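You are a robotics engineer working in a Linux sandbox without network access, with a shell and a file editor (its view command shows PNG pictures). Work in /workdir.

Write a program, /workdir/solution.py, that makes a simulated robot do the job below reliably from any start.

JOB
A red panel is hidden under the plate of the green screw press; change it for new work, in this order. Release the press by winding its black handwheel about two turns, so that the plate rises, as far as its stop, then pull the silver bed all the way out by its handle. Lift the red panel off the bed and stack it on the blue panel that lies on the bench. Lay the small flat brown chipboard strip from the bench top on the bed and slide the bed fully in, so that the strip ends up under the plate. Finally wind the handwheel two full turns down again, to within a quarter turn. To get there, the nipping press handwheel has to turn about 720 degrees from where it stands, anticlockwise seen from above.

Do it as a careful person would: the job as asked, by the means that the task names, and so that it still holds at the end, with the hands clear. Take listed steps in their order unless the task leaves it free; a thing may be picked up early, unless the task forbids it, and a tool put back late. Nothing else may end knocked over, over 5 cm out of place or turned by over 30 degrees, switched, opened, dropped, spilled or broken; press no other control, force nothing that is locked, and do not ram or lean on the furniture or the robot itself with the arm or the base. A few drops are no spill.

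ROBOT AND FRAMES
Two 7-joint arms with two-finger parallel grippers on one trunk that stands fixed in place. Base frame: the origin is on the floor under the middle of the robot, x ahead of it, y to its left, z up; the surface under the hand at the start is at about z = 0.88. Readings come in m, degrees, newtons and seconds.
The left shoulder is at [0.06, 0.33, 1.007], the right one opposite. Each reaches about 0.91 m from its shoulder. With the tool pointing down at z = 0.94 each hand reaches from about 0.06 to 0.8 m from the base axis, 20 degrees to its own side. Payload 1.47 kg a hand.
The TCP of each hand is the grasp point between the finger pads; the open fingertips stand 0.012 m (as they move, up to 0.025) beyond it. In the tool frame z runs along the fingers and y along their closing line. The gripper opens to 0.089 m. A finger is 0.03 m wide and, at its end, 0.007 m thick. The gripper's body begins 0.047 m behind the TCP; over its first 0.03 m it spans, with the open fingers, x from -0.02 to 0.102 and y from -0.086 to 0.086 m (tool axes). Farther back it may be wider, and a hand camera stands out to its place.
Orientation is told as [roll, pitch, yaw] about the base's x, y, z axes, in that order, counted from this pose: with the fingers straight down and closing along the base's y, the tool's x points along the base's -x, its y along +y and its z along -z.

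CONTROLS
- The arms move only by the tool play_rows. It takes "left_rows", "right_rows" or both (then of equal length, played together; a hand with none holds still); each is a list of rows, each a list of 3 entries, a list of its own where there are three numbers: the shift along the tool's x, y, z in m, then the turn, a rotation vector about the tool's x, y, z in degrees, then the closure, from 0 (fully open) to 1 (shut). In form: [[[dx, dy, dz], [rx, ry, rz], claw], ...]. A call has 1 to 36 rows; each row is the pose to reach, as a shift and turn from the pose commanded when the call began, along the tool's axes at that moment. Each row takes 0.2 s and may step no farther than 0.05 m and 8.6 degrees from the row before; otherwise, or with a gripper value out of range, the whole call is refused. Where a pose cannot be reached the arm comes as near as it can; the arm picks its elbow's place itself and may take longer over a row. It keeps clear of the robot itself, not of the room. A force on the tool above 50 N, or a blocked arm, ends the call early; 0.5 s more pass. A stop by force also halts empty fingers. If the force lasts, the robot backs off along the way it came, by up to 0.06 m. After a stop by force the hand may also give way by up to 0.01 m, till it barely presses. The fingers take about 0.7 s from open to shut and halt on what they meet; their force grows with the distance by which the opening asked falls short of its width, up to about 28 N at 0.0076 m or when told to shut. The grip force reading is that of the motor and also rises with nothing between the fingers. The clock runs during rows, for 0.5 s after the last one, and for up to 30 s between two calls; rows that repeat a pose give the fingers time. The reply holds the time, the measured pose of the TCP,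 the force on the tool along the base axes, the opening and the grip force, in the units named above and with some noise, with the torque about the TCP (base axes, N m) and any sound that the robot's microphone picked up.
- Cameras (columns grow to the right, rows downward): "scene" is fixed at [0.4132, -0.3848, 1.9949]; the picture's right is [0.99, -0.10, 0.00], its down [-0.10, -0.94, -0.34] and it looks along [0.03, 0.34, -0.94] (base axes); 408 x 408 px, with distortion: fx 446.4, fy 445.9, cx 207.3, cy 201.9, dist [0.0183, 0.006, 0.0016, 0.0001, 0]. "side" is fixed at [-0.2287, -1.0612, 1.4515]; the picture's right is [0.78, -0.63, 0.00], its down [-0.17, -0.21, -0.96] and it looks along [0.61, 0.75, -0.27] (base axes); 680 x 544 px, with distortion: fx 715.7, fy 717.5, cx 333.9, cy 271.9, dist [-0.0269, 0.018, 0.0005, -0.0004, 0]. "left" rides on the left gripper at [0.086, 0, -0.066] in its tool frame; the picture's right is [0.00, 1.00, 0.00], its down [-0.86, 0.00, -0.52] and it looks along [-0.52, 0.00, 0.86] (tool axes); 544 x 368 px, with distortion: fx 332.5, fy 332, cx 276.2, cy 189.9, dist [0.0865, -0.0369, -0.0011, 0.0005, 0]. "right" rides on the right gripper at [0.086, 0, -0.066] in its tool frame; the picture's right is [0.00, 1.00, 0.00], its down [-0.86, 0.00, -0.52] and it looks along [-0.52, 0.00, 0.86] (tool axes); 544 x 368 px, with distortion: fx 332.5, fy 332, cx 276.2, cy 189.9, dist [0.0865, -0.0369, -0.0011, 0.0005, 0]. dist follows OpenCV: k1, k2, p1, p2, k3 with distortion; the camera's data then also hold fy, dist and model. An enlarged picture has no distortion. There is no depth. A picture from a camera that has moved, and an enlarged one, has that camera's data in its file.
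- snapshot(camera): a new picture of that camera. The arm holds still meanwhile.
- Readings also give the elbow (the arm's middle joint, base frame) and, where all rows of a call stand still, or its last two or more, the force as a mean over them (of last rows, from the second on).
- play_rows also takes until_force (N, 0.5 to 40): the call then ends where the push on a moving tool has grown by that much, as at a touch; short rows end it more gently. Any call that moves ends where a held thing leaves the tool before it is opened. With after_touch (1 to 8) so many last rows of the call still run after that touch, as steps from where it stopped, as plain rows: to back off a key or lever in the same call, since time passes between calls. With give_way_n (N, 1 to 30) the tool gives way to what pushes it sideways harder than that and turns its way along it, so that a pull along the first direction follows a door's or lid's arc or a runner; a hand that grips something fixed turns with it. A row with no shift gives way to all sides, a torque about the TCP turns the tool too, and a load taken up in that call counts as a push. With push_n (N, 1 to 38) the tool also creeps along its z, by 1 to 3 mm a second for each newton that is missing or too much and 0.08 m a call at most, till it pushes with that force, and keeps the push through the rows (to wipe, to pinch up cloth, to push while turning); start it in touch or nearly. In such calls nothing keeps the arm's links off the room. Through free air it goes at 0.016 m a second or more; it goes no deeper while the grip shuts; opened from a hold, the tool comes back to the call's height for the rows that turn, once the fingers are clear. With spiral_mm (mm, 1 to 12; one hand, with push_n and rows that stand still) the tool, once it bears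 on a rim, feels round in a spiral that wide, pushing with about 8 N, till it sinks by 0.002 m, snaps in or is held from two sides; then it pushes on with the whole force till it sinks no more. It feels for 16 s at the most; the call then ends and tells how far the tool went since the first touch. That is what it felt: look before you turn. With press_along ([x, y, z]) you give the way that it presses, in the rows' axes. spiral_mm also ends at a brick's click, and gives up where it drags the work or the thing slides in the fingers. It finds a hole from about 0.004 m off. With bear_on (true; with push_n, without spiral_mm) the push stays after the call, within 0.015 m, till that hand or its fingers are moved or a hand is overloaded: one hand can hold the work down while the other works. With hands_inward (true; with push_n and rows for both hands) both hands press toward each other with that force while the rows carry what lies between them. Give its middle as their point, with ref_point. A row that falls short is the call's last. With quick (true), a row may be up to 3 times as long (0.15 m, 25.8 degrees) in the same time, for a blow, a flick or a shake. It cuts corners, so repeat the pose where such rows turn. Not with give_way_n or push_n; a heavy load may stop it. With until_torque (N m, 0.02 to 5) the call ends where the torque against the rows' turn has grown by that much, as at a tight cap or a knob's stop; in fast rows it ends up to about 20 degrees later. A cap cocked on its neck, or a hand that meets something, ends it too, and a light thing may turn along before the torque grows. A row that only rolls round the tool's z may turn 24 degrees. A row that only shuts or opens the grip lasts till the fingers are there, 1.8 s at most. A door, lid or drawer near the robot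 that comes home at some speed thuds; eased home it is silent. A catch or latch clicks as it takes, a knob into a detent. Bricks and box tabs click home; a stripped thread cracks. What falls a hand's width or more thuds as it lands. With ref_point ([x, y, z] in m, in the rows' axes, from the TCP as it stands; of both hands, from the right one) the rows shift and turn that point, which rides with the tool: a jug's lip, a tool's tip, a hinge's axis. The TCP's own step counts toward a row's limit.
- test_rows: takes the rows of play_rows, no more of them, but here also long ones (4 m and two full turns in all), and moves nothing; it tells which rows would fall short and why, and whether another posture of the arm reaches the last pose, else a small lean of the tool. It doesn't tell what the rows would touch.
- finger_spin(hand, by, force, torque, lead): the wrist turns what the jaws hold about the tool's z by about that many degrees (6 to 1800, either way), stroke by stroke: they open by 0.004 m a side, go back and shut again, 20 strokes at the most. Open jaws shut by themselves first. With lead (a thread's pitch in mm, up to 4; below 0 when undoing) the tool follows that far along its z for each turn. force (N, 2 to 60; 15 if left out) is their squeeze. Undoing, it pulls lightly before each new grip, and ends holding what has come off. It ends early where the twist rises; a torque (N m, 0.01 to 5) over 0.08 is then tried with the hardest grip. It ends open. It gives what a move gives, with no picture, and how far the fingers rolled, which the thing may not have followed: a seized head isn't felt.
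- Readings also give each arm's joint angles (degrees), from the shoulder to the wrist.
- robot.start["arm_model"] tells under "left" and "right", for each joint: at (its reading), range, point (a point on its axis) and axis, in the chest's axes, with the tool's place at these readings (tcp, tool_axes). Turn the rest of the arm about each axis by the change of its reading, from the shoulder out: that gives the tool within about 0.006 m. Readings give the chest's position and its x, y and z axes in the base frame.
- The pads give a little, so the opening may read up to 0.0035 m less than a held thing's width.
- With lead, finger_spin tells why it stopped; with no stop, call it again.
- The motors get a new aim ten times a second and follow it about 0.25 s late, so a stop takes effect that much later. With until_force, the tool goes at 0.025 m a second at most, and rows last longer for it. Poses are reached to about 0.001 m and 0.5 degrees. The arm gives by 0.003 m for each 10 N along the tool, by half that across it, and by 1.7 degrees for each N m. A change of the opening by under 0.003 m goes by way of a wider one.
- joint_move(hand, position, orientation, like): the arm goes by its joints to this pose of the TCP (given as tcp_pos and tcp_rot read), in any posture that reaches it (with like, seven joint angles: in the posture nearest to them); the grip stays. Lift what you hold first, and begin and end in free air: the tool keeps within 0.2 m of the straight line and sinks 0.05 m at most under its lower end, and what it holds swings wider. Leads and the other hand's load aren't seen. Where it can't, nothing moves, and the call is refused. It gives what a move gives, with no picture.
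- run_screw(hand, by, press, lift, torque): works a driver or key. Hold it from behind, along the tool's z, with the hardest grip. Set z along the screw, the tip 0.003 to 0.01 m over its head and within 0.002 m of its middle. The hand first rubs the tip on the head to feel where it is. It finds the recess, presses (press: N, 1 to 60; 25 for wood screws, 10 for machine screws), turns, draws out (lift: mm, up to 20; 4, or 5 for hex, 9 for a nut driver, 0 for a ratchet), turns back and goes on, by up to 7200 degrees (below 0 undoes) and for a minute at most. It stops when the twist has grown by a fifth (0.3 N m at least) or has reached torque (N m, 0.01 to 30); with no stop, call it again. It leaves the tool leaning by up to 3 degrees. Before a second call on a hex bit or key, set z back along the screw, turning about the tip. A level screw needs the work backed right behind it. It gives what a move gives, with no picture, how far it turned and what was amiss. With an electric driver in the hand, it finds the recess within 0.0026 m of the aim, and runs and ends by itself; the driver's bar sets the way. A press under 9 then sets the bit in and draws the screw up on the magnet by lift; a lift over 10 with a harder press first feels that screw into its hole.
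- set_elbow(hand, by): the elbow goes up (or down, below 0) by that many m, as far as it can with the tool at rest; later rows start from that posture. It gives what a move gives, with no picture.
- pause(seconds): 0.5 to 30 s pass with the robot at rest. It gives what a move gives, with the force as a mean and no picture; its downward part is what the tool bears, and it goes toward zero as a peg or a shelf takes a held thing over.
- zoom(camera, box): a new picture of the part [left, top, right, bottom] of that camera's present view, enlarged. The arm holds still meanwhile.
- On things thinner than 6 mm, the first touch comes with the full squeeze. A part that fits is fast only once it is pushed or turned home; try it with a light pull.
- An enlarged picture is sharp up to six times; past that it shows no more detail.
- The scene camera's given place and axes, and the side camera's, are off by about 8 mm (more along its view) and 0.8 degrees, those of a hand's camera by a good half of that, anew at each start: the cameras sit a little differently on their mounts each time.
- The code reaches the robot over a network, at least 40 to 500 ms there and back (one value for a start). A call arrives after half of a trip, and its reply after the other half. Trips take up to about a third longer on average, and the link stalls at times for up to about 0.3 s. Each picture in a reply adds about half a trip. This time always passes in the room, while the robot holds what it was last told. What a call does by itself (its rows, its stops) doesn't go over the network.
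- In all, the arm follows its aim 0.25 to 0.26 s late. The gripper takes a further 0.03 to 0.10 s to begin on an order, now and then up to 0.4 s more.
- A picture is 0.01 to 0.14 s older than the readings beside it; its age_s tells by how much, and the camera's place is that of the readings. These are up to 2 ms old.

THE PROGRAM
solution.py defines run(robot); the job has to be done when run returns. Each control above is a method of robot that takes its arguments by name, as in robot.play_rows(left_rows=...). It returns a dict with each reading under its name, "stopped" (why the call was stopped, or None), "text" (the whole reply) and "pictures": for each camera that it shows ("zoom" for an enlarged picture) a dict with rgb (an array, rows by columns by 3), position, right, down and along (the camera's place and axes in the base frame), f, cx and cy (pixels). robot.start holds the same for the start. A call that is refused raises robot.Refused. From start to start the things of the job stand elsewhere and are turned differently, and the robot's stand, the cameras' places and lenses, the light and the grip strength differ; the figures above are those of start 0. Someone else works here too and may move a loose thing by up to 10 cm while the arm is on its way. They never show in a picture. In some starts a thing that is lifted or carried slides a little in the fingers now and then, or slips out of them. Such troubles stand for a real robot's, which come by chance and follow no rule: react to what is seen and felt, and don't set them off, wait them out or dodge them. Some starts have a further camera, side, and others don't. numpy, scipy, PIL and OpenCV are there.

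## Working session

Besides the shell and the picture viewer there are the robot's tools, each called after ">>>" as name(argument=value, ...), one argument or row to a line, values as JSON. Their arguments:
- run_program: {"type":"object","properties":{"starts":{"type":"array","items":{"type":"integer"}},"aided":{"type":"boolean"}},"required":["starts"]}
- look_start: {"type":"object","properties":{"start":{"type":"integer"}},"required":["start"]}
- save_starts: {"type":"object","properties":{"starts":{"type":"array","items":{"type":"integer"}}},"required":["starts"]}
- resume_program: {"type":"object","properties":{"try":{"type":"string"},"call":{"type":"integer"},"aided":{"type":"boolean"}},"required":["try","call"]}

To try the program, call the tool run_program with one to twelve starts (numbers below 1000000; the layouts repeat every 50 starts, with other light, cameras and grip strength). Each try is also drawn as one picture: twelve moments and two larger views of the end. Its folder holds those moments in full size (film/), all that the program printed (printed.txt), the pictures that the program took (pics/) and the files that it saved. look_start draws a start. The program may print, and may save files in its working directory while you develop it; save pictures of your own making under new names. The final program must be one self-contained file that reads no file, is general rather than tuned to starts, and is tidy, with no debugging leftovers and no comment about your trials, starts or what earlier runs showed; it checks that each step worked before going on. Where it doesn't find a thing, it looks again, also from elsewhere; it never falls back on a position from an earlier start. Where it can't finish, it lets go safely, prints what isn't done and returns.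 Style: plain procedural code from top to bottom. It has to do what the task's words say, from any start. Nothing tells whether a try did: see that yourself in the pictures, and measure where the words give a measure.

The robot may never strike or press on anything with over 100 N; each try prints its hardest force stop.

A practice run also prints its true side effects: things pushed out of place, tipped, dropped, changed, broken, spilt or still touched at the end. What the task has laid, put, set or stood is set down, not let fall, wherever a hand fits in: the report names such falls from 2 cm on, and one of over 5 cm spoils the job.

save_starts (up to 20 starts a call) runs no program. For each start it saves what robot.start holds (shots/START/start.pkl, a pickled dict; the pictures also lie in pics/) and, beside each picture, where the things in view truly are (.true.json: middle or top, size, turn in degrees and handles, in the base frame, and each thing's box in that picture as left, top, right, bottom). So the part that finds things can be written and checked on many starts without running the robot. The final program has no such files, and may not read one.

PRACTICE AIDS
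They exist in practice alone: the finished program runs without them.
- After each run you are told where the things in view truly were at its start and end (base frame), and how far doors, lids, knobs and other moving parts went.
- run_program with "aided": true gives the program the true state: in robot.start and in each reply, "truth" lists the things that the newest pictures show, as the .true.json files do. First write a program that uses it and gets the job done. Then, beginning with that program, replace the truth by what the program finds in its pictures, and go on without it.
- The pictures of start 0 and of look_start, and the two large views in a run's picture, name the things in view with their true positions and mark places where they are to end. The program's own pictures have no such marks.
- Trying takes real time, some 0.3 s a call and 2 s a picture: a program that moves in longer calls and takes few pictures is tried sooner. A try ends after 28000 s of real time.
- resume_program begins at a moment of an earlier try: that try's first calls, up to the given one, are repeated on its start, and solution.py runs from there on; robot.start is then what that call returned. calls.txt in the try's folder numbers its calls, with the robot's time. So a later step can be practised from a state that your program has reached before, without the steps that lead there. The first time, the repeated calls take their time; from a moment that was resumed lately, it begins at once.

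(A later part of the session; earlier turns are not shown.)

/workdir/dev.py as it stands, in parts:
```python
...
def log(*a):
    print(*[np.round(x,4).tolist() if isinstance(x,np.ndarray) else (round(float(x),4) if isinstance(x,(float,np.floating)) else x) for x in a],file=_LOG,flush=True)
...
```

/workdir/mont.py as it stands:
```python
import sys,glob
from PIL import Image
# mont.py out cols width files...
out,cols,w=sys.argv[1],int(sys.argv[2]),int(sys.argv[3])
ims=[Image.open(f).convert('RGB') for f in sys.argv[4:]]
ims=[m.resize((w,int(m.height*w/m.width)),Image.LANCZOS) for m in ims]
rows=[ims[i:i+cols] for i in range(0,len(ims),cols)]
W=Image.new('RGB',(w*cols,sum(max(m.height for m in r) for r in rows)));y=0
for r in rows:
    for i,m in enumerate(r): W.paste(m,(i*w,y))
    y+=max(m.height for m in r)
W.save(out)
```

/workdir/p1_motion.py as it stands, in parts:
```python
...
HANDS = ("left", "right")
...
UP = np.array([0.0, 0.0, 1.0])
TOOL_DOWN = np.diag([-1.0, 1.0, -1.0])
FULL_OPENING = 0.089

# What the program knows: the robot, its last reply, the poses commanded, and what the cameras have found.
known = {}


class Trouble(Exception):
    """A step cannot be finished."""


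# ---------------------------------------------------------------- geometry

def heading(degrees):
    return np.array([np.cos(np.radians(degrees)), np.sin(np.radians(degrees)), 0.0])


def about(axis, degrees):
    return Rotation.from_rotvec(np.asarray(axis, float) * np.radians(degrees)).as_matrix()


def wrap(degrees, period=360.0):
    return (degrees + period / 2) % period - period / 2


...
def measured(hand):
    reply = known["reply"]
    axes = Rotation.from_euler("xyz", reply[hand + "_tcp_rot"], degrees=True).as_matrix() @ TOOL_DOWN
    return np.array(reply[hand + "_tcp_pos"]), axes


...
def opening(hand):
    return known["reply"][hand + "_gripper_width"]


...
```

View /workdir/v/a.png

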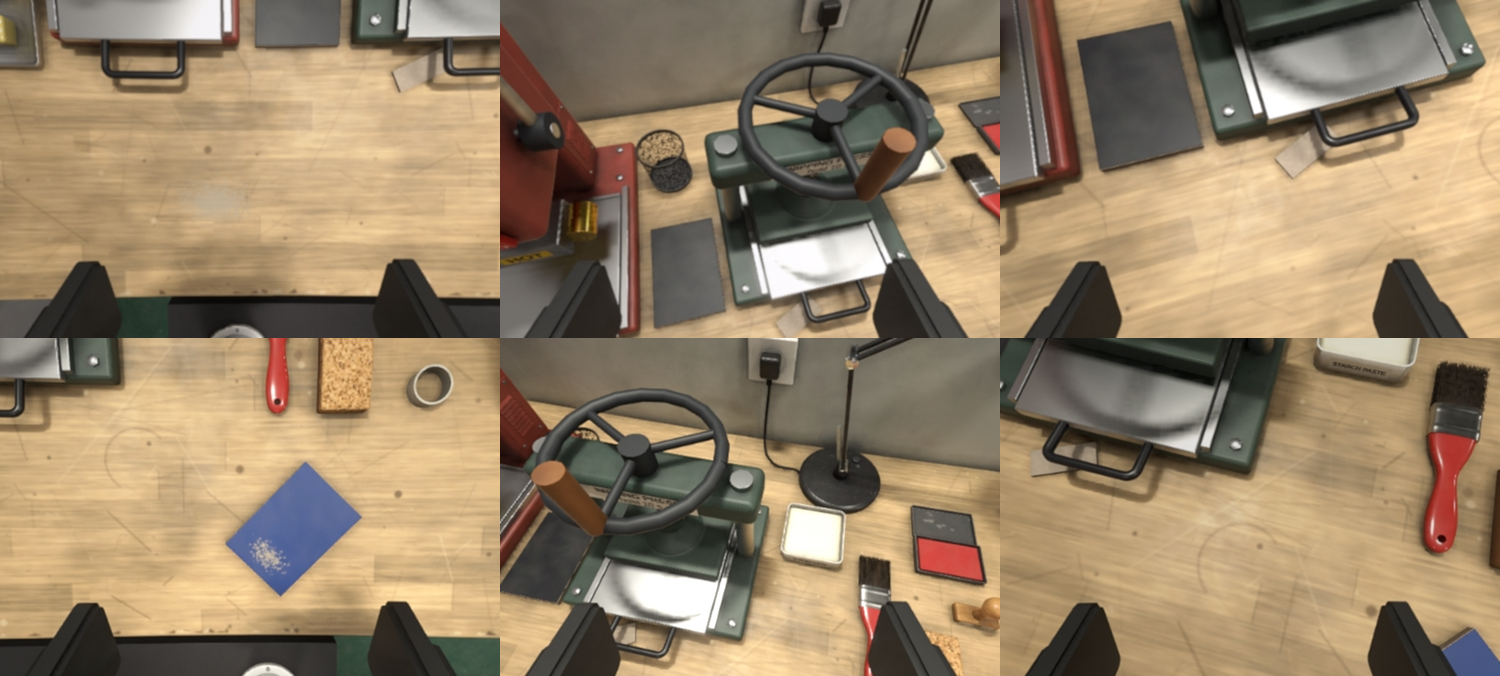

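```bash
cd /workdir; cat > p2_camera.py <<'E'

# ---------------------------------------------------------------- cameras

def as_view(camera, picture):
    """A picture, with the part that the hand's own fingers cover marked as unseen."""
    view = dict(picture, camera=camera, rgb=np.asarray(picture["rgb"], np.float32))
    view["axes"] = np.column_stack([picture["right"], picture["down"], picture["along"]])
    view["seen"] = np.ones(view["rgb"].shape[:2], np.uint8)
    if camera in HANDS:
        position, axes = measured(camera)
        half = opening(camera) / 2
        for side in (-1, 1):
            corners = [[x, side * (half + y), z] for x in (-0.018, 0.018)
                       for y, z in ((-0.003, 0.029 - 0.25 * half), (0.013, 0.029 - 0.25 * half),
                                    (-0.003, -0.04), (0.03, -0.04))]
            outline = project(view, position + np.array(corners) @ axes.T, np.zeros(6))
            cv2.fillConvexPoly(view["seen"], cv2.convexHull(np.clip(outline, -2000, 2000).astype(np.int32)), 0)
    return view


def look(camera):
    return as_view(camera, known["robot"].snapshot(camera=camera)["pictures"][camera])


def camera_place(view, error=None):
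    """The camera's position and axes, corrected by the error of its mount."""
    if error is None:
        error = known["mount"].get(view["camera"], np.zeros(6))
    return view["position"] + view["axes"] @ error[:3], view["axes"] @ cv2.Rodrigues(error[3:])[0]


def project(view, points, error=None):
    position, axes = camera_place(view, error)
    local = (points - position) @ axes
    depth = np.maximum(local[..., 2], 1e-3)
    x, y = np.clip(local[..., 0] / depth, -1.25, 1.25), np.clip(local[..., 1] / depth, -1.0, 1.0)
    k1, k2, p1, p2, k3 = view.get("dist", np.zeros(5))
    r2 = x * x + y * y
    radial = 1 + r2 * (k1 + r2 * (k2 + r2 * k3))
    u = x * radial + 2 * p1 * x * y + p2 * (r2 + 2 * x * x)
    v = y * radial + 2 * p2 * x * y + p1 * (r2 + 2 * y * y)
    return np.stack([view["cx"] + view["f"] * u, view["cy"] + view.get("fy", view["f"]) * v], -1)


def colours(view, points):
    """The colour that the view shows at each of these points in the room; NaN where it does not see them."""
    pixels = project(view, points).reshape(-1, 2).astype(np.float32)
    count = len(pixels)
    pixels = np.resize(pixels, (count // 1024 + 1, 1024, 2))
    rgb = cv2.remap(view["rgb"], pixels, None, cv2.INTER_LINEAR, borderMode=cv2.BORDER_REPLICATE).reshape(-1, 3)
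    seen = cv2.remap(view["seen"], pixels, None, cv2.INTER_NEAREST).ravel()
    rgb[seen == 0] = np.nan
    return rgb[:count].reshape(points.shape)


def plane_grid(low, high, z, cell):
    """Points of a level plane, as a picture whose rows run along x and whose columns run along y."""
    x, y = np.meshgrid(np.arange(low[0], high[0], cell), np.arange(low[1], high[1], cell), indexing="ij")
    return np.stack([x, y, np.full_like(x, z)], -1)


def texture(rgb):
    """Fine grain of a top view as an 8-bit picture, and where it shows bare wood."""
    seen = np.isfinite(rgb[..., 0])
    rgb = np.nan_to_num(rgb) + 1
    wood = seen & (rgb[..., 0] > 1.2 * rgb[..., 2]) & (rgb[..., 0] < 1.45 * rgb[..., 1]) & (rgb[..., 1] > 50)
    wood = cv2.morphologyEx(wood.astype(np.uint8), cv2.MORPH_CLOSE, np.ones((3, 3)))
    grey, weight = np.log(rgb.sum(-1)), wood.astype(np.float32)
    smooth = cv2.GaussianBlur(grey * weight, (0, 0), 6) / (cv2.GaussianBlur(weight, (0, 0), 6) + 1e-6)
    grain = cv2.GaussianBlur((grey - smooth) * weight, (0, 0), 1.0)
    return np.clip(128 + 900 * grain, 0, 255).astype(np.uint8), cv2.erode(wood, np.ones((15, 15)))


def shared_marks(first, second, grid, reach):
    """Marks in the wood that two top views both show: where each of them puts them."""
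    (image_a, wood_a), (image_b, wood_b) = first, second
    marks = cv2.goodFeaturesToTrack(image_a, 80, 0.02, 14, mask=wood_a & wood_b, blockSize=9)
    pairs = []
    for column, row in ([] if marks is None else marks[:, 0].astype(int)):
        border = 12 + reach
        if min(row, column, image_a.shape[0] - 1 - row, image_a.shape[1] - 1 - column) < border:
            continue
        patch = image_a[row - 12:row + 13, column - 12:column + 13]
        around = image_b[row - border:row + border + 1, column - border:column + border + 1]
        match = cv2.matchTemplate(around, patch, cv2.TM_CCOEFF_NORMED)
        i, j = np.unravel_index(match.argmax(), match.shape)
        if match[i, j] < 0.7 or min(i, j) == 0 or max(i, j) == 2 * reach:
            continue
        fine = [0.5 * (a - c) / (a - 2 * b + c - 1e-9) for a, b, c in (match[i - 1:i + 2, j], match[i, j - 1:j + 2])]
        slip = (np.array([i, j]) - reach + fine) * (grid[1, 0, 0] - grid[0, 0, 0])
        pairs.append((grid[row, column], grid[row, column] + np.r_[slip, 0]))
    return np.array(pairs).reshape(-1, 2, 3)


def calibrate(views):
    """Find the errors of the hand cameras' mounts and the bench's height, so that all views of the wood agree."""
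    guess = np.r_[known["mount"]["left"], known["mount"]["right"], known["bench"]]
    spread = np.r_[np.tile([0.005] * 3 + [0.009] * 3, 2), 0.005]
    usual = np.r_[np.zeros(12), BENCH_HEIGHT]
    agreeing = 0
    for reach in (20, 5):
        grid = plane_grid((0.2, -0.62), (0.8, 0.62), known["bench"], 0.0015)
        tops = [texture(colours(view, grid)) for view in views]
        links = []
        for a in range(len(views)):
            for b in range(a):
                marks = shared_marks(tops[a], tops[b], grid, reach)
                if len(marks) >= 4:
                    places = camera_place(views[a]), camera_place(views[b])
                    links.append([(views[index], (marks[:, end] - places[end][0]) @ places[end][1])
                                  for end, index in enumerate((a, b))])

        def misses(values):
            mounts = {"left": values[:6], "right": values[6:12]}
            result = [0.0005 * (values - usual) / spread]
            for link in links:
                spots = []
                for view, rays in link:
                    position, axes = camera_place(view, mounts[view["camera"]])
                    rays = rays @ axes.T
                    spots.append(position[:2] + rays[:, :2] * (values[12] - position[2]) / rays[:, 2:])
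                result.append((spots[0] - spots[1]).ravel())
            return np.concatenate(result)

        for scale in (0.004, 0.0006):
            guess = least_squares(misses, guess, loss="cauchy", f_scale=scale, x_scale=spread).x
        known["mount"], known["bench"] = {"left": guess[:6], "right": guess[6:12]}, guess[12]
        agreeing = np.sum(np.abs(misses(guess)[13:]).reshape(-1, 2).max(1) < 0.001)
    return agreeing

E
cat > off.py <<'E'
# offline helpers
import pickle,glob,sys,time,json
import numpy as np,cv2
np.set_printoptions(precision=4,suppress=True,linewidth=160)
import os
for f in sorted(glob.glob('/workdir/p[0-9]_*.py')): exec(open(f).read())
BENCH_HEIGHT=0.88
CAM=np.array([0.086,0,-0.066])
def fake_reply(h,p,w):
    c=np.column_stack([p['right'],p['down'],p['along']])
    T=np.array([[0,1,0],[-.856,0,-.517],[-.517,0,.856]]).T
    R=c@T.T; pos=p['position']-R@CAM
    known['reply']={h+'_tcp_pos':pos,h+'_tcp_rot':Rotation.from_matrix(R@TOOL_DOWN).as_euler('xyz',degrees=True),h+'_gripper_width':w}
def load(run):
    d=pickle.load(open(f'/workdir/runs/{run}/log.pkl','rb'))
    known.clear(); known.update(mount={'left':np.zeros(6),'right':np.zeros(6)},bench=0.88,arm_model=d['start'].get('arm_model'),chest=np.array([0,0,1.007]))
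    V=[]
    for h in HANDS:
        if h in d['start'].get('pictures',{}):
            known['reply']=d['start']; V.append(dict(as_view(h,d['start']['pictures'][h]),n=0,who='start',truth=d['start'].get('truth',[])))
    for n,who,c,pics,r in d['pics']:
        p=dict(list(pics.values())[0]); p['rgb']=cv2.imdecode(p['rgb'],1)
        if c in HANDS: fake_reply(c,p,r.get('w',{}).get(c,0.089))
        V.append(dict(as_view(c,p),n=n,who=who,truth=r.get('truth',[])))
    return d,V
def true_things(s):
    T={}
    for f in glob.glob(f'/workdir/shots/{s}/pics/*.true.json'):
        for t in json.load(open(f))['things']:
            if 'handwheel' in t['name']: T['press']=np.array(t['pivot'])
            if 'offcut' in t['name']: T['strip']=(np.array(t['centre']),t['yaw']+90)
            if 'panel' in t['name'] and abs(t['centre'][2]-.885)<.002 and t['centre'][0]<.6: T['blue']=(np.array(t['centre']),t['yaw'])
    return T
def save(name,rgb):
    cv2.imwrite('/workdir/v/'+name,np.clip(np.nan_to_num(rgb),0,255).astype(np.uint8)[...,::-1])
E
cat > t1.py <<'E'
exec(open('off.py').read())
for s in (9,8,10,15,13,5):
    d,V=load(f'008_start{s}')
    for sub in (V,V[:6]):
        known.update(mount={'left':np.zeros(6),'right':np.zeros(6)},bench=.88)
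        t=time.time(); n=calibrate(sub); print(s,n,round(time.time()-t,1),known['mount']['left']*1e3,known['mount']['right']*1e3,round(known['bench'],4))
E
sed -i 's/precision=4/precision=1/' off.py; python3 t1.py; sed -i 's/precision=1/precision=4/' off.py
```

```text
9 331 2.8 [-2.5  4.7 -3.2 -3.8 -6.2 -0.4] [ 1.1  2.1  3.  -1.  -5.5  2.5] 0.88
9 168 1.8 [-3.6  4.9 -3.8 -3.9 -4.5 -0.7] [ 0.3  4.4  2.5  3.1 -4.2  3.3] 0.8806
8 332 3.2 [ 2.3 -5.6  6.6 -0.7  5.6  6.1] [ 4.2 -6.6  4.3  1.7 -1.2  4. ] 0.8797
8 179 1.6 [ 2.1 -5.9  6.6 -1.2  5.9  5.9] [ 5.2 -5.4  3.9  3.8 -2.9  4. ] 0.8797
10 429 2.8 [  3.4  -2.3 -12.5   6.1  -2.2   4.9] [-0.7  1.2  4.9 -6.   1.7  1.2] 0.8793
10 231 1.9 [  3.9  -2.4 -12.3   6.1  -2.9   4.9] [-0.7  1.3  5.  -5.7  1.7  1.2] 0.8791
15 348 2.8 [-2.  -0.5  3.8 -8.4  1.1  4. ] [-3.   0.3 -2.5  2.9 -2.1  7.9] 0.8804
15 180 1.9 [-2.1 -0.1  3.2 -7.9  0.9  4.1] [-2.3  0.9 -2.8  3.6 -3.2  7.4] 0.881
13 429 3.3 [ 3.4 -2.2 -5.3  6.   0.1 -2.3] [ 0.8  2.8 -9.1 -1.7  3.3 -8. ] 0.8801
13 247 2.1 [ 3.2 -2.1 -6.2  5.6  0.4 -2.1] [ 0.2  5.  -9.8  1.6  4.2 -7.2] 0.8811
5 561 3.5 [-0.1 -1.5 -4.3 -8.9 -0.5  7.3] [ 2.5 -0.6 -1.  -0.3  1.5 -1.9] 0.8798
5 295 2.2 [-0.3 -1.6 -4.4 -9.2 -0.1  7.3] [ 2.8  0.7 -1.3  1.7  1.1 -1.7] 0.8802
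```

```bash
cd /workdir; cat > t2.py <<'E'
exec(open('off.py').read())
d,V=load('008_start13'); calibrate(V); C=true_things(13)['press']
out=[]
for z,ids in((0.922,(4,5)),(0.910,(4,5)),(0.958,(4,5))):
    g=plane_grid(C[:2]+[-.22,-.17],C[:2]+[.04,.17],z,0.0007)
    row=[]
    for i in ids:
        im=np.nan_to_num(colours(V[i+2 if z<.95 else i],g)).astype(np.uint8).copy()
        for x in np.arange(-.2,.04,.05):
            r=int(round((x+.22)/.0007)); im[r,::3]=(255,255,0); cv2.putText(im,f'{x:.2f}',(2,r),0,.4,(255,0,0))
        for y in np.arange(-.15,.16,.05):
            c=int(round((y+.17)/.0007)); im[::3,c]=(255,255,0)
        row.append(im)
    out.append(np.vstack(row))
save('a.png',np.hstack(out))
E
python3 t2.py
```

```text
(no output)
```

View /workdir/v/a.png

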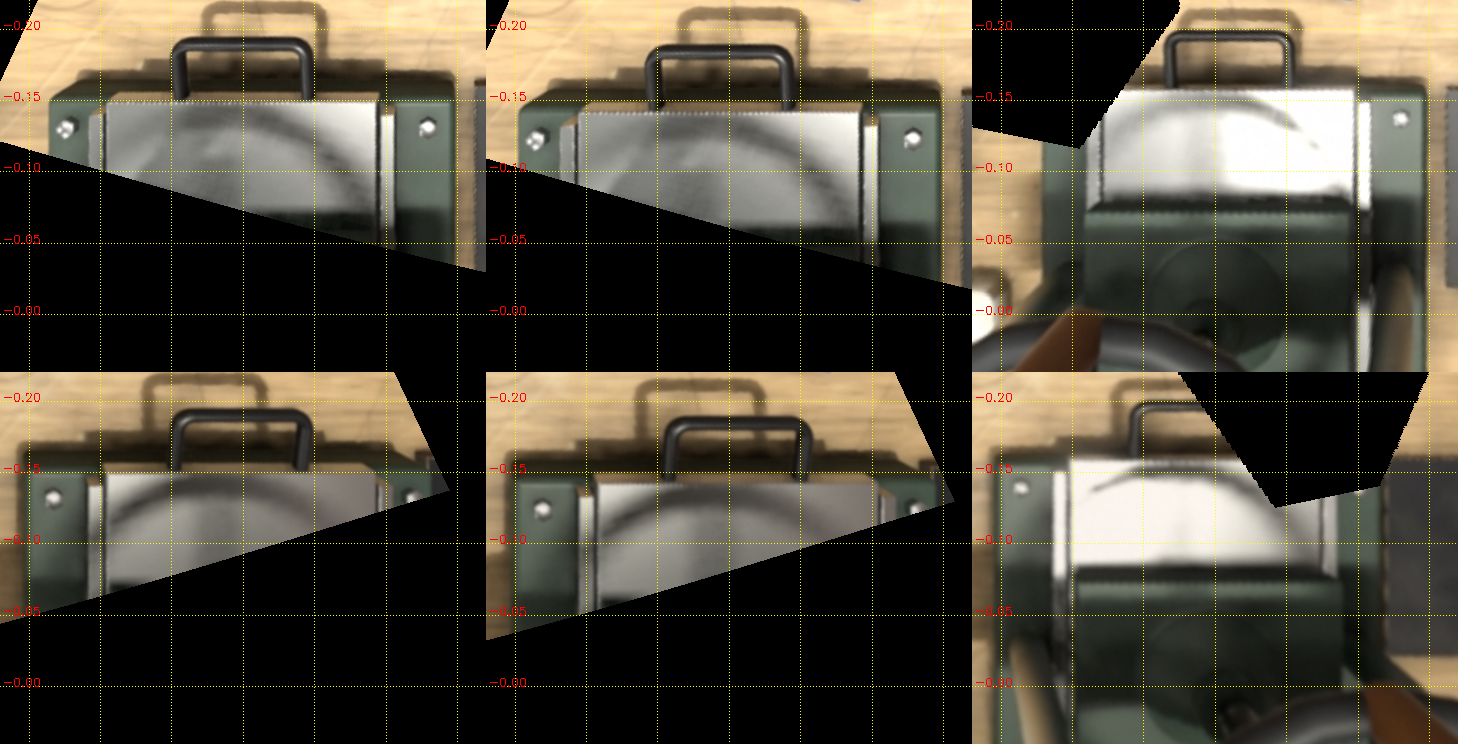

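```bash
cd /workdir
cat > t3.py <<'E'
exec(open('off.py').read())
tiles=[]
for s in range(30):
    st=pickle.load(open(f'shots/{s}/start.pkl','rb')); T=true_things(s)
    known.update(mount={},bench=.88,reply=st)
    v=as_view('left',st['pictures']['left'])
    c=T['strip'][0]
    g=plane_grid(c[:2]-.075,c[:2]+.075,.884,.001); im=colours(v,g); tiles.append(im[:150,:150])
    L=np.log(im+1); w=np.nanmedian(L.reshape(-1,3),0); m=np.nanmedian(L[68:82,68:82].reshape(-1,3),0)
    b=colours(as_view('right',st['pictures']['right']),T['blue'][0][None]+[0,0,.005])[0]
    if s%2==0: print(s,np.exp(w).round(),(m-w).round(2),'dB-R',round((m-w)[2]-(m-w)[0],2),'woodB-R',round(w[2]-w[0],2),b.round())
save('a.png',np.vstack([np.hstack(tiles[i:i+10]) for i in(0,10,20)]))
E
python3 t3.py
```

```text
0 [211. 185. 151.] [-0.05 -0.    0.11] dB-R 0.16 woodB-R -0.34 [ 80.  96. 144.]
2 [236. 199. 158.] [-0.07 -0.02  0.08] dB-R 0.15 woodB-R -0.4 [ 85. 100. 157.]
4 [223. 194. 151.] [-0.06 -0.02  0.08] dB-R 0.14 woodB-R -0.39 [117. 134. 180.]
6 [155. 140. 112.] [-0.06 -0.01  0.1 ] dB-R 0.16 woodB-R -0.33 [ 96. 107. 146.]
8 [176. 153. 118.] [0.02 0.06 0.17] dB-R 0.15 woodB-R -0.4 [ 89. 107. 159.]
10 [211. 186. 148.] [-0.01  0.03  0.15] dB-R 0.15 woodB-R -0.36 [ 71.  91. 149.]
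12 [170. 150. 118.] [0.01 0.04 0.18] dB-R 0.17 woodB-R -0.36 [ 74.  89. 143.]
14 [184. 163. 132.] [-0.05 -0.    0.12] dB-R 0.16 woodB-R -0.33 [ 72.  87. 135.]
16 [189. 166. 136.] [-0.08 -0.03  0.07] dB-R 0.15 woodB-R -0.33 [ 85.  97. 144.]
18 [172. 156. 127.] [0.01 0.05 0.19] dB-R 0.18 woodB-R -0.31 [ 92. 110. 159.]
20 [208. 176. 141.] [-0.07 -0.02  0.09] dB-R 0.16 woodB-R -0.39 [ 93. 107. 157.]
22 [197. 170. 137.] [-0.04  0.    0.11] dB-R 0.15 woodB-R -0.36 [ 88. 108. 164.]
24 [251. 215. 171.] [-0.03  0.    0.1 ] dB-R 0.13 woodB-R -0.39 [ 95. 114. 176.]
26 [181. 159. 123.] [-0.01  0.04  0.18] dB-R 0.19 woodB-R -0.38 [ 88. 104. 150.]
28 [187. 167. 131.] [-0.    0.05  0.21] dB-R 0.21 woodB-R -0.35 [103. 117. 163.]
```

View /workdir/v/a.png

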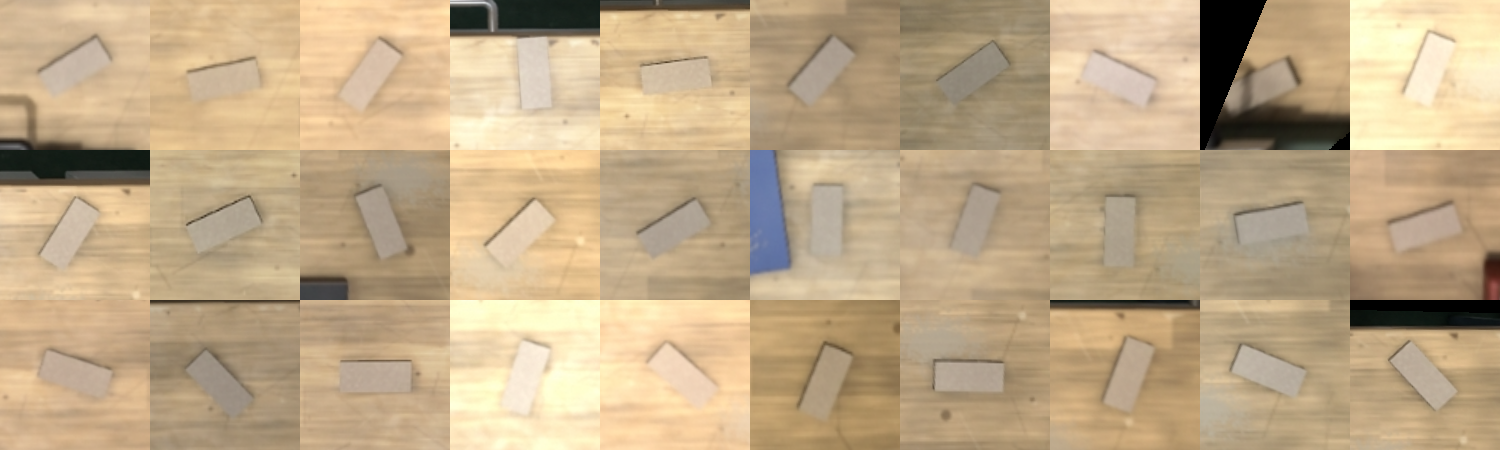

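```bash
cd /workdir; python3 - <<'E'
s=open('p1_motion.py').read()
s=s.replace('''FULL_OPENING = 0.089
''','''FULL_OPENING = 0.089
BENCH_HEIGHT = 0.88

# The things of the job, in metres. Heights count from the bench, lengths from the press's screw toward its back.
PANEL = (0.16, 0.11, 0.010)
STRIP = (0.07, 0.03, 0.004)
WHEEL_RADIUS, WHEEL_HEIGHT = 0.10, 0.262
BED_HEIGHT, BED_FRONT, BED_HALF_WIDTH, BED_TRAVEL = 0.042, -0.15, 0.095, 0.15
HANDLE_BAR, HANDLE_HALF_WIDTH = -0.19, 0.045
PLATE_HALF = (0.068, 0.09)
BASE_HALF_WIDTH = 0.15
''')
open('p1_motion.py','w').write(s)
E
cat > p3_find.py <<'E'

# ---------------------------------------------------------------- finding things

def ramp(value, zero, one):
    return np.clip((value - zero) / (one - zero), 0, 1)


def mean_of_seen(values, axis=0, otherwise=np.nan):
    values = np.asarray(values)
    count = np.isfinite(values).sum(axis)
    return np.where(count > 0, np.nansum(values, axis) / np.maximum(count, 1), otherwise)


def on_press(along, across, height, press=None):
    """Points given in the press's own axes, in the base frame."""
    x, y, yaw = known["press"] if press is None else press
    along, across, height = (np.asarray(value, float)[..., None] for value in (along, across, height))
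    return np.array([x, y, known["bench"]]) + along * heading(yaw) + across * heading(yaw + 90) + height * UP


def dark_line(views, middles, sideways):
    """How well a black bar runs through these points, with something lighter on both sides of it."""
    scores = []
    for view in views:
        light = [np.log(colours(view, middles + share * sideways).max(-1) + 15) for share in (-1, -0.3, 0.3, 1)]
        bar = np.maximum(light[1], light[2])
        contrast = np.clip(light[0] - bar, -0.3, 0.7) + np.clip(light[3] - bar, -0.3, 0.7)
        scores.append(np.nan_to_num(contrast).mean(-1) / 1.4)
    return np.mean(scores, 0)


def wheel_score(views, centres):
    outward = np.array([heading(angle) for angle in range(0, 360, 10)])
    return dark_line(views, centres[..., None, :] + WHEEL_RADIUS * outward, 0.016 * outward)


def handle_score(views, press, pulled):
    along = np.r_[np.full(9, HANDLE_BAR), np.tile(HANDLE_BAR + np.array([0.012, 0.019, 0.026]), 2)]
    across = np.r_[np.linspace(-0.033, 0.033, 9), np.repeat([-HANDLE_HALF_WIDTH, HANDLE_HALF_WIDTH], 3)]
    sideways = np.array([heading(press[2])] * 9 + [heading(press[2] + 90)] * 6)
    return dark_line(views, on_press(along - pulled, across, BED_HEIGHT, press), 0.009 * sideways)


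def polish(score, guess, steps):
    """The top of `score` near `guess`."""
    simplex = np.vstack([guess, guess + np.diag(steps)])
    best = minimize(lambda values: -score(values), guess, method="Nelder-Mead",
                    options=dict(initial_simplex=simplex, xatol=1e-4, fatol=1e-4, maxfev=250))
    return best.x, -best.fun


def find_press(views):
    """The place of the press's screw and its turn (x, y, yaw), from its handwheel and the bed's handle."""
    centres = plane_grid((0.55, -0.4), (0.95, 0.4), known["bench"] + WHEEL_HEIGHT, 0.006).reshape(-1, 3)
    centre = centres[wheel_score(views, centres).argmax()]
    place, wheel = polish(lambda xy: wheel_score(views, np.r_[xy, centre[2]]), centre[:2], [0.004, 0.004])
    yaws = np.arange(-40, 40, 0.25)
    handle = [handle_score(views, (*place, yaw), 0.0) for yaw in yaws]
    if wheel < 0.12 or max(handle) < 0.12:
        return None
    return np.r_[place, yaws[np.argmax(handle)]]


def find_bed(views):
    """How far the bed is pulled out."""
    places = np.arange(-0.01, BED_TRAVEL + 0.01, 0.001)
    scores = [handle_score(views, known["press"], pulled) for pulled in places]
    return places[np.argmax(scores)] if max(scores) > 0.15 else None


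def find_peg(view):
    """The angle of the wheel's wooden peg, anticlockwise from the press's front."""
    angles = np.arange(-180.0, 180.0)
    turns = np.radians(angles)[:, None]
    line = on_press(-WHEEL_RADIUS * np.cos(turns), -WHEEL_RADIUS * np.sin(turns),
                    WHEEL_HEIGHT + np.linspace(0.02, 0.085, 12))
    sideways = np.cross(line - view["position"], UP)
    sideways /= np.linalg.norm(sideways, axis=-1, keepdims=True)

    def brown(offset):
        red, green, blue = np.moveaxis(np.log(colours(view, line + offset * sideways) + 5), -1, 0)
        return np.nan_to_num(ramp(red - green, 0.24, 0.36) * ramp((green - blue) / (np.abs(red - green) + 0.05), 0.3, 0.5))

    scores = (brown(-0.007) + brown(0) + brown(0.007) - brown(-0.015) - brown(0.015)).mean(1) / 3
    scores = np.convolve(np.r_[scores[-3:], scores, scores[:3]], np.ones(7) / 7, "valid")
    return angles[scores.argmax()] if scores.max() > 0.4 else None


def wood_colour(view):
    """The logarithm of the bench's colour in this view."""
    rgb = np.log(view["rgb"][view["seen"] > 0][::7] + 5)
    warmth, redness = rgb[:, 0] - rgb[:, 2], rgb[:, 0] - rgb[:, 1]
    wood = (warmth > 0.2) & (warmth < 0.8) & (redness < 0.28) & (rgb[:, 1] > np.log(70))
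    return np.median(rgb[wood], 0) if wood.sum() > 200 else np.log([200, 175, 135])


def likeness(kind, view, grid):
    """How much each point of a level plane looks like that thing, from 0 to 1; NaN where that cannot be told."""
    rgb = np.log(colours(view, grid) + 5)
    red, green, blue = np.moveaxis(rgb, -1, 0)
    if kind == "blue":
        return ramp(blue - red, 0.1, 0.35)
    if kind == "red":
        return ramp(red - green, 0.28, 0.5) * ramp((green - blue) / (np.abs(red - green) + 0.05), 0.55, 0.35)
    red, green, blue = np.moveaxis(rgb - wood_colour(view), -1, 0)
    greyness = blue - (red + green) / 2
    alike = ramp(greyness, 0.035, 0.105) * ramp(greyness, 0.29, 0.22) * ramp(red - green, -0.16, -0.11)
    return np.where(green < -0.75, np.nan, alike)


def outline(size, spacing):
    """Points round a rectangle about the origin, and the outward direction at each."""
    points, outward = [], []
    for axis in (0, 1):
        count = int(size[1 - axis] / spacing)
        for sign in (-1, 1):
            for along in (np.arange(count) + 0.5) / count - 0.5:
                points.append(np.roll([sign * size[axis] / 2, along * size[1 - axis]], axis))
                outward.append(np.roll([sign, 0.0], axis))
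    return np.array(points), np.array(outward)


def fit_flat(kind, size, views, middle, yaw):
    """Fit the thing's outline near a guess: its middle, its yaw, how clear its edges are and the share of them seen."""
    reach = np.hypot(*size[:2]) / 2 + 0.025
    grid = plane_grid(middle[:2] - reach, middle[:2] + reach, middle[2], 0.001)
    alike = mean_of_seen([likeness(kind, view, grid) for view in views])
    points, outward = outline(size, 0.004)

    def edges(values, depths):
        turn = about(UP, values[2] * 1000)[:2, :2]
        samples = [map_coordinates(alike, ((values[:2] + (points + depth * outward) @ turn.T - grid[0, 0, :2]) * 1000).T,
                                   order=1, cval=np.nan) for depth in np.r_[-depths, depths]]
        return np.mean(samples[:len(depths)], 0) - np.mean(samples[len(depths):], 0)

    values = np.r_[middle[:2], yaw / 1000]
    for depths in (np.array([0.002, 0.005, 0.008]), np.array([0.001, 0.002, 0.003])):
        values, _ = polish(lambda trial: np.nan_to_num(edges(trial, depths)).mean(), values, [0.002, 0.002, 0.003])
    contrast = edges(values, np.array([0.003, 0.004]))
    return dict(middle=np.r_[values[:2], middle[2]], yaw=wrap(values[2] * 1000, 180), size=size,
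                clear=float(mean_of_seen(contrast, otherwise=0)), share=np.isfinite(contrast).mean())


def find_flat(kind, views, floor, near=None, within=0.16, least=0.45):
    """A flat oblong thing that lies on the level `floor`; its `middle` is that of its top face."""
    size, cell = (STRIP, 0.002) if kind == "strip" else (PANEL, 0.004)
    low, high = ((0.12, -0.7), (0.78, 0.7)) if near is None else (near[:2] - within - 0.1, near[:2] + within + 0.1)
    grid = plane_grid(low, high, floor + size[2], cell)
    alike = mean_of_seen([likeness(kind, view, grid) for view in views]).astype(np.float32)
    inside_map, outside_map = np.nan_to_num(alike, nan=0.3), np.nan_to_num(alike, nan=0.15)
    reach = int(np.hypot(*size[:2]) / 2 / cell) + 5
    offsets = np.stack(np.mgrid[-reach:reach + 1, -reach:reach + 1], -1) * cell
    yaws, scores = np.arange(0, 180, 7.5), []
    for yaw in yaws:
        beyond = (np.abs(offsets @ about(UP, yaw)[:2, :2]) - np.array(size[:2]) / 2).max(-1)
        inner, outer = beyond < -0.5 * cell, (beyond > 0.5 * cell) & (beyond < 4 * cell)
        scores.append(cv2.filter2D(inside_map, -1, np.float32(inner / inner.sum()))
                      - cv2.filter2D(outside_map, -1, np.float32(outer / outer.sum())))
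    best, best_yaw = np.max(scores, 0), yaws[np.argmax(scores, 0)]
    if near is not None:
        best[np.linalg.norm(grid[..., :2] - near[:2], axis=-1) > within] = 0
    fits = []
    for _ in range(4):
        index = np.unravel_index(best.argmax(), best.shape)
        if best[index] < 0.3:
            break
        fits.append(fit_flat(kind, size, views, grid[index], best_yaw[index]))
        best[np.linalg.norm(grid - grid[index], axis=-1) < size[0] / 2] = 0
    fits = [fit for fit in fits if fit["clear"] > least and fit["share"] > 0.4]
    return max(fits, key=lambda fit: fit["clear"] * np.sqrt(fit["share"]), default=None)

E
cat > t4.py <<'E'
exec(open('off.py').read())
def err(f,t): return 'NONE' if f is None else f"{(f['middle'][:2]-t[0][:2])*1e3} {wrap(f['yaw']-t[1],180):.1f} c={f['clear']:.2f} s={f['share']:.2f}"
np.set_printoptions(precision=1)
for s in (9,8,10,15,13,5):
    d,V=load(f'008_start{s}'); calibrate(V); T=true_things(s)
    t=time.time(); p=find_press(V[4:]); known['press']=p
    print(s,'press',(p[:2]-T['press'][:2])*1e3,p[2],'w',[round(float(wheel_score([v],T['press'])),2) for v in V[4:6]],'h',[round(float(handle_score([v],p,0)),2) for v in V],'bed',find_bed(V[4:]),'peg',find_peg(V[4]),find_peg(V[5]),round(time.time()-t,1))
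    for k in('blue','strip'):
        t=time.time();print('   ',k,err(find_flat(k,V[2:4],known['bench']),T[k]),'|',err(find_flat(k,V,known['bench']),T[k]),round(time.time()-t,1))
for s in range(30):
    st=pickle.load(open(f'shots/{s}/start.pkl','rb')); T=true_things(s)
    known.update(mount={},bench=.88,reply=st)
    V={h:as_view(h,st['pictures'][h]) for h in HANDS}
    print(s,err(find_flat('blue',[V['right']],.88),T['blue']),'|',err(find_flat('strip',[V['left']],.88),T['strip']))
E
python3 t4.py
```

```text
Traceback (most recent call last):
  File "/workdir/t4.py", line 7, in <module>
    print(s,'press',(p[:2]-T['press'][:2])*1e3,p[2],'w',[round(float(wheel_score([v],T['press'])),2) for v in V[4:6]],'h',[round(float(handle_score([v],p,0)),2) for v in V],'bed',find_bed(V[4:]),'peg',find_peg(V[4]),find_peg(V[5]),round(time.time()-t,1))
                     ~^^^^
TypeError: 'NoneType' object is not subscriptable
```

```bash
cd /workdir; python3 - <<'E'
s=open('p3_find.py').read()
s=s.replace('''        contrast = np.clip(light[0] - bar, -0.3, 0.7) + np.clip(light[3] - bar, -0.3, 0.7)
        scores.append(np.nan_to_num(contrast).mean(-1) / 1.4)
    return np.mean(scores, 0)''','''        scores.append(np.clip(light[0] - bar, -0.3, 0.7) + np.clip(light[3] - bar, -0.3, 0.7))
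    return np.nansum(scores, (0, -1)) / np.maximum(np.isfinite(scores).sum((0, -1)), middles.shape[-2]) / 1.4''')
open('p3_find.py','w').write(s)
E
cat > t5.py <<'E'
exec(open('off.py').read())
for s in (9,8,10):
    d,V=load(f'008_start{s}'); calibrate(V); T=true_things(s); p=np.r_[T['press'][:2],0]
    print(s,'w',[round(float(wheel_score([v],T['press'])),2) for v in V],'h',[round(float(handle_score([v],p,0)),2) for v in V],find_press(V[4:]),find_press(V[4:6]),p)
    g=plane_grid(p[:2]-.14,p[:2]+.14,1.142,.001)
    save(f'r{s}.png',np.vstack([colours(v,g) for v in V[4:6]]))
E
python3 t5.py; python3 mont.py v/a.png 3 280 v/r9.png v/r8.png v/r10.png
```

```text
9 w [0.0, 0.0, 0.0, 0.0, 0.02, 0.1, 0.0, 0.0] h [-0.04, 0.0, 0.72, 0.0, 0.7, 0.08, 0.46, 0.6] None None [0.795 0.07  0.   ]
8 w [0.0, 0.0, 0.0, 0.0, 0.06, 0.11, 0.0, 0.0] h [0.0, -0.05, 0.55, 0.27, 0.65, 0.33, 0.84, 0.83] [0.7385 0.0204 0.    ] [0.7385 0.0204 0.    ] [0.745 0.02  0.   ]
10 w [0.0, 0.0, 0.0, 0.0, 0.0, 0.03, 0.0, 0.0] h [-0.02, -0.21, 0.0, 0.77, 0.0, 0.9, 0.25, 0.28] None [ 0.7868 -0.1273  1.    ] [ 0.795 -0.13   0.   ]
```

View /workdir/v/a.png

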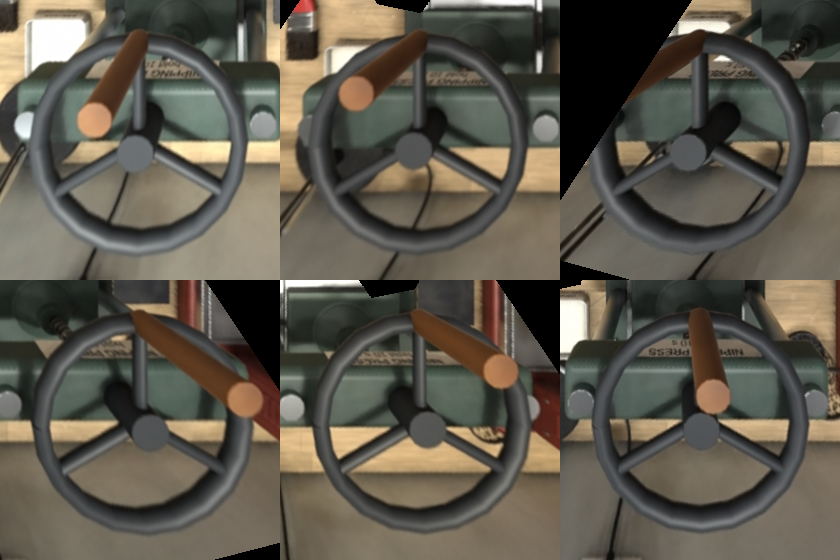

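```bash
cd /workdir; python3 - <<'E'
s=open('p3_find.py').read()
a=s.index('def dark_line'); b=s.index('def polish')
s=s[:a]+'''def black_tube(views, middles, directions, radius, margin):
    """How well a black tube runs through these points: black inside its silhouette, something else outside."""
    scores = []
    for view in views:
        sideways = np.cross(directions, middles - view["position"])
        sideways /= np.linalg.norm(sideways, axis=-1, keepdims=True)
        edges = []
        for sign in (-1, 1):
            inner = np.log(colours(view, middles + sign * (radius - margin) * sideways) + 15)
            outer = np.log(colours(view, middles + sign * (radius + margin) * sideways) + 15)
            tint = np.abs(inner[..., 0] - inner[..., 1]) + np.maximum(inner[..., 1] - inner[..., 2], 0)
            black = ramp(inner[..., 1], np.log(165), np.log(115)) * ramp(tint, 0.2, 0.08)
            step = outer - inner
            edges.append(black * np.tanh(np.maximum(step.mean(-1), 0) + 2 * np.ptp(step, axis=-1)))
        scores.append(np.sqrt(edges[0] * edges[1]))
    return np.nansum(scores, (0, -1)) / np.maximum(np.isfinite(scores).sum((0, -1)), middles.shape[-2])


def wheel_score(views, centres, margin=0.003):
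    outward = np.array([heading(angle) for angle in range(0, 360, 10)])
    return black_tube(views, centres[..., None, :] + WHEEL_RADIUS * outward, np.cross(UP, outward), 0.0085, margin)


def handle_score(views, press, pulled):
    along = np.r_[np.full(9, HANDLE_BAR), np.tile(HANDLE_BAR + np.array([0.012, 0.018, 0.024]), 2)]
    across = np.r_[np.linspace(-0.033, 0.033, 9), np.repeat([-HANDLE_HALF_WIDTH, HANDLE_HALF_WIDTH], 3)]
    directions = np.array([heading(press[2] + 90)] * 9 + [heading(press[2])] * 6)
    return black_tube(views, on_press(along - pulled, across, BED_HEIGHT, press), directions, 0.005, 0.003)


'''+s[b:]
a=s.index('    centre = centres[wheel'); b=s.index('def find_bed')
s=s[:a]+'''    centre = centres[wheel_score(views, centres, 0.005).argmax()]
    place, _ = polish(lambda xy: wheel_score(views, np.r_[xy, centre[2]]), centre[:2], [0.004, 0.004])
    yaw = max(np.arange(-40, 40, 0.5), key=lambda trial: handle_score(views, (*place, trial), 0.0))

    def scores(values):
        return wheel_score(views, np.r_[values[:2], centre[2]]), handle_score(views, values * [1, 1, 200], 0.0)

    values, _ = polish(lambda trial: sum(scores(trial)), np.r_[place, yaw / 200], [0.002] * 3)
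    return values * [1, 1, 200] if min(scores(values)) > 0.25 else None


'''+s[b:]
s=s.replace('max(scores) > 0.15 else','max(scores) > 0.3 else')
open('p3_find.py','w').write(s)
E
python3 t4.py
```

```text
9 press [ 1.7 -0.2] 0.07374793676359827 w [0.26, 0.41] h [0.17, 0.0, 0.74, 0.0, 0.7, 0.08, 0.77, 0.74] bed -8.673617379884035e-18 peg 1.0 0.0 7.4
    blue [ 0.  -0.4] 0.3 c=0.99 s=0.75 | [ 0.6 -0. ] 0.1 c=0.95 s=1.00 1.2
    strip [ 1.3 -0.5] -0.2 c=1.00 s=1.00 | [ 1.4 -0.4] -0.1 c=0.98 s=1.00 3.6
8 press [ 1.3 -1. ] -0.13692907474919724 w [0.34, 0.43] h [0.0, 0.18, 0.21, 0.15, 0.34, 0.17, 0.76, 0.71] bed -8.673617379884035e-18 peg 1.0 0.0 5.1
    blue [0.3 0.9] -0.6 c=0.93 s=1.00 | [-0.4  1.7] -0.5 c=0.85 s=1.00 1.2
    strip [-1.4  4.4] 0.3 c=0.75 s=0.73 | [ 1.2 -0.3] 1.5 c=0.73 s=0.98 4.0
10 press [ 0.5 -0.9] -0.23380594449777184 w [0.32, 0.5] h [0.1, 0.2, 0.0, 0.77, 0.0, 0.71, 0.47, 0.69] bed -8.673617379884035e-18 peg -1.0 0.0 4.9
    blue [-0.6 -0.4] 0.2 c=0.99 s=1.00 | [-0.8 -0.3] 0.2 c=0.98 s=1.00 1.2
    strip [ 0.3 -0. ] 0.1 c=1.00 s=1.00 | [ 0.5 -0.1] 0.1 c=0.99 s=1.00 3.7
15 press [0.2 0.8] -0.056244821156525134 w [0.41, 0.4] h [0.42, 0.0, 0.51, 0.34, 0.56, 0.39, 0.85, 0.86] bed -8.673617379884035e-18 peg 1.0 0.0 5.3
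    blue [-0.7  0.7] 0.0 c=1.00 s=0.66 | [-0.5  0.5] -0.0 c=0.99 s=1.00 1.5
    strip [0.  0.5] -0.0 c=0.99 s=1.00 | [-0.1  0.6] 0.8 c=0.86 s=1.00 4.1
13 press [0.8 0.1] 0.3130648179509908 w [0.34, 0.45] h [0.19, 0.15, 0.46, 0.08, 0.28, 0.06, 0.76, 0.46] bed -8.673617379884035e-18 peg 1.0 0.0 6.2
    blue [-0.6 -0.9] -0.3 c=0.97 s=1.00 | [-0.5 -0.8] -0.4 c=0.89 s=1.00 1.1
    strip [ 0.2 -0.5] -0.8 c=0.76 s=1.00 | [ 0.5 -0.6] -0.1 c=0.76 s=1.00 4.4
5 press [ 1.  -0.5] -0.08031626919322236 w [0.42, 0.54] h [0.24, 0.18, 0.49, 0.2, 0.78, 0.39, 0.77, 0.81] bed -8.673617379884035e-18 peg 1.0 0.0 5.7
    blue [-0.  -0.3] 0.3 c=1.00 s=0.91 | [-0.2 -0.2] 0.4 c=0.98 s=1.00 1.2
    strip [ 0.9 -0.5] -0.0 c=1.00 s=0.98 | [ 0.8 -0.3] -0.4 c=1.00 s=1.00 3.8
0 [-2.4 -6. ] -0.2 c=0.67 s=1.00 | [-8.  -0.3] -0.6 c=0.98 s=1.00
1 [-3.9  0.7] 0.5 c=0.55 s=1.00 | [ 5.4 -1.3] 0.6 c=0.91 s=1.00
2 [0.3 5.7] 0.3 c=0.49 s=1.00 | [-0.1 -5.3] 0.3 c=0.98 s=1.00
3 [-7.7  2.6] 0.0 c=0.95 s=1.00 | [-0.9  9.2] 0.5 c=0.85 s=0.88
4 [-0.1  0.2] 0.8 c=0.58 s=1.00 | [1.3 1.5] -0.6 c=0.88 s=1.00
5 [ 0.  -3.4] 0.3 c=0.97 s=1.00 | [-4.6 -3.7] 0.1 c=0.99 s=1.00
6 [ 2.3 -2.6] -0.0 c=0.48 s=1.00 | [-1.5 -2.4] 0.7 c=0.88 s=1.00
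7 [-6.6  1.7] 0.4 c=0.49 s=1.00 | [ 3.8 -6.6] 0.2 c=0.94 s=1.00
8 [ 8.6 -7.2] -0.1 c=0.99 s=1.00 | [ 11.6 -15.2] 0.6 c=0.93 s=0.62
9 NONE | [-6.1  4.2] -0.2 c=0.97 s=1.00
10 [-7.1 -0.9] 0.4 c=0.96 s=1.00 | [ 8.9 -5.5] 0.7 c=0.99 s=1.00
11 [-8.1  5.9] 0.0 c=1.00 s=1.00 | [ 0.4 -1.9] 0.1 c=0.89 s=0.94
12 [3.6 2. ] 0.5 c=0.98 s=0.96 | [-2.9  6. ] -0.3 c=0.84 s=1.00
13 NONE | [ 8.1 -4.9] 0.2 c=0.76 s=1.00
14 [ 3.3 -5.1] -0.1 c=0.94 s=1.00 | [ 4.  -1.3] -0.7 c=0.93 s=1.00
15 NONE | [-5.1  1.9] 2.0 c=0.64 s=1.00
16 [-3.1 -7.4] -0.0 c=0.48 s=1.00 | [-4.  -0.1] 0.5 c=0.85 s=1.00
17 [4.5 0.2] -0.4 c=0.50 s=1.00 | [ 6.6 -5.7] 0.4 c=0.82 s=1.00
18 [-1.4 -1.6] -0.0 c=0.97 s=1.00 | [-1.7 -3. ] 0.2 c=0.51 s=1.00
19 [-0.7 -4.4] 1.2 c=0.88 s=1.00 | [ 2.9 -0.4] -0.2 c=1.00 s=1.00
20 [-5.4 -9. ] -0.6 c=0.56 s=1.00 | [-1.3  0.1] -0.2 c=0.90 s=1.00
21 [4.2 4.5] 0.1 c=0.95 s=1.00 | [ 8.8 -5.8] -0.2 c=0.97 s=1.00
22 [-3.2  3. ] 0.4 c=0.98 s=1.00 | [ 1.9 -0.1] 0.0 c=0.97 s=1.00
23 [2.3 6.2] 0.0 c=0.95 s=1.00 | [ 1.8 -0.2] 0.8 c=0.88 s=1.00
24 [-14.   -1.5] 0.4 c=0.49 s=1.00 | [0.4 7.4] 0.8 c=0.95 s=1.00
25 [-12.4   0.8] 0.8 c=0.54 s=1.00 | [7.4 0.3] 0.5 c=1.00 s=1.00
26 [-0.3  1.7] -0.3 c=0.96 s=1.00 | [ 1.5 -6.2] 1.0 c=0.87 s=1.00
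27 [-8.1  0.5] 0.5 c=0.86 s=0.60 | [-0.6  3.3] -0.8 c=1.00 s=1.00
28 [-6.8 -7.2] -0.2 c=0.98 s=1.00 | [-4.4 -6.9] -0.2 c=1.00 s=1.00
29 [-2.7  7.3] -0.4 c=0.80 s=1.00 | [ 0.6 -2. ] -0.2 c=1.00 s=1.00
```

```bash
cd /workdir; cat > t5.py <<'E'
exec(open('off.py').read())
out=[]
for s in (0,2,6,9,13,15):
    st=pickle.load(open(f'shots/{s}/start.pkl','rb')); T=true_things(s)
    known.update(mount={},bench=.88,reply=st)
    v=as_view('right',st['pictures']['right']); c=T['blue'][0]
    g=plane_grid(c[:2]-.12,c[:2]+.12,.89,.001)[:240,:240]
    im=np.nan_to_num(colours(v,g)).astype(np.uint8).copy(); f=find_flat('blue',[v],.88,least=0.1)
    if f:
        P=outline(PANEL,.006)[0]@about(UP,f['yaw'])[:2,:2].T+f['middle'][:2]
        for p in ((P-g[0,0,:2])*1000).round().astype(int): cv2.circle(im,(int(p[1]),int(p[0])),1,(255,255,0))
    out.append(np.vstack([im,np.repeat(likeness('blue',v,g)[...,None]*255,3,-1)]))
save('a.png',np.hstack(out))
E
python3 t5.py
```

```text
(no output)
```

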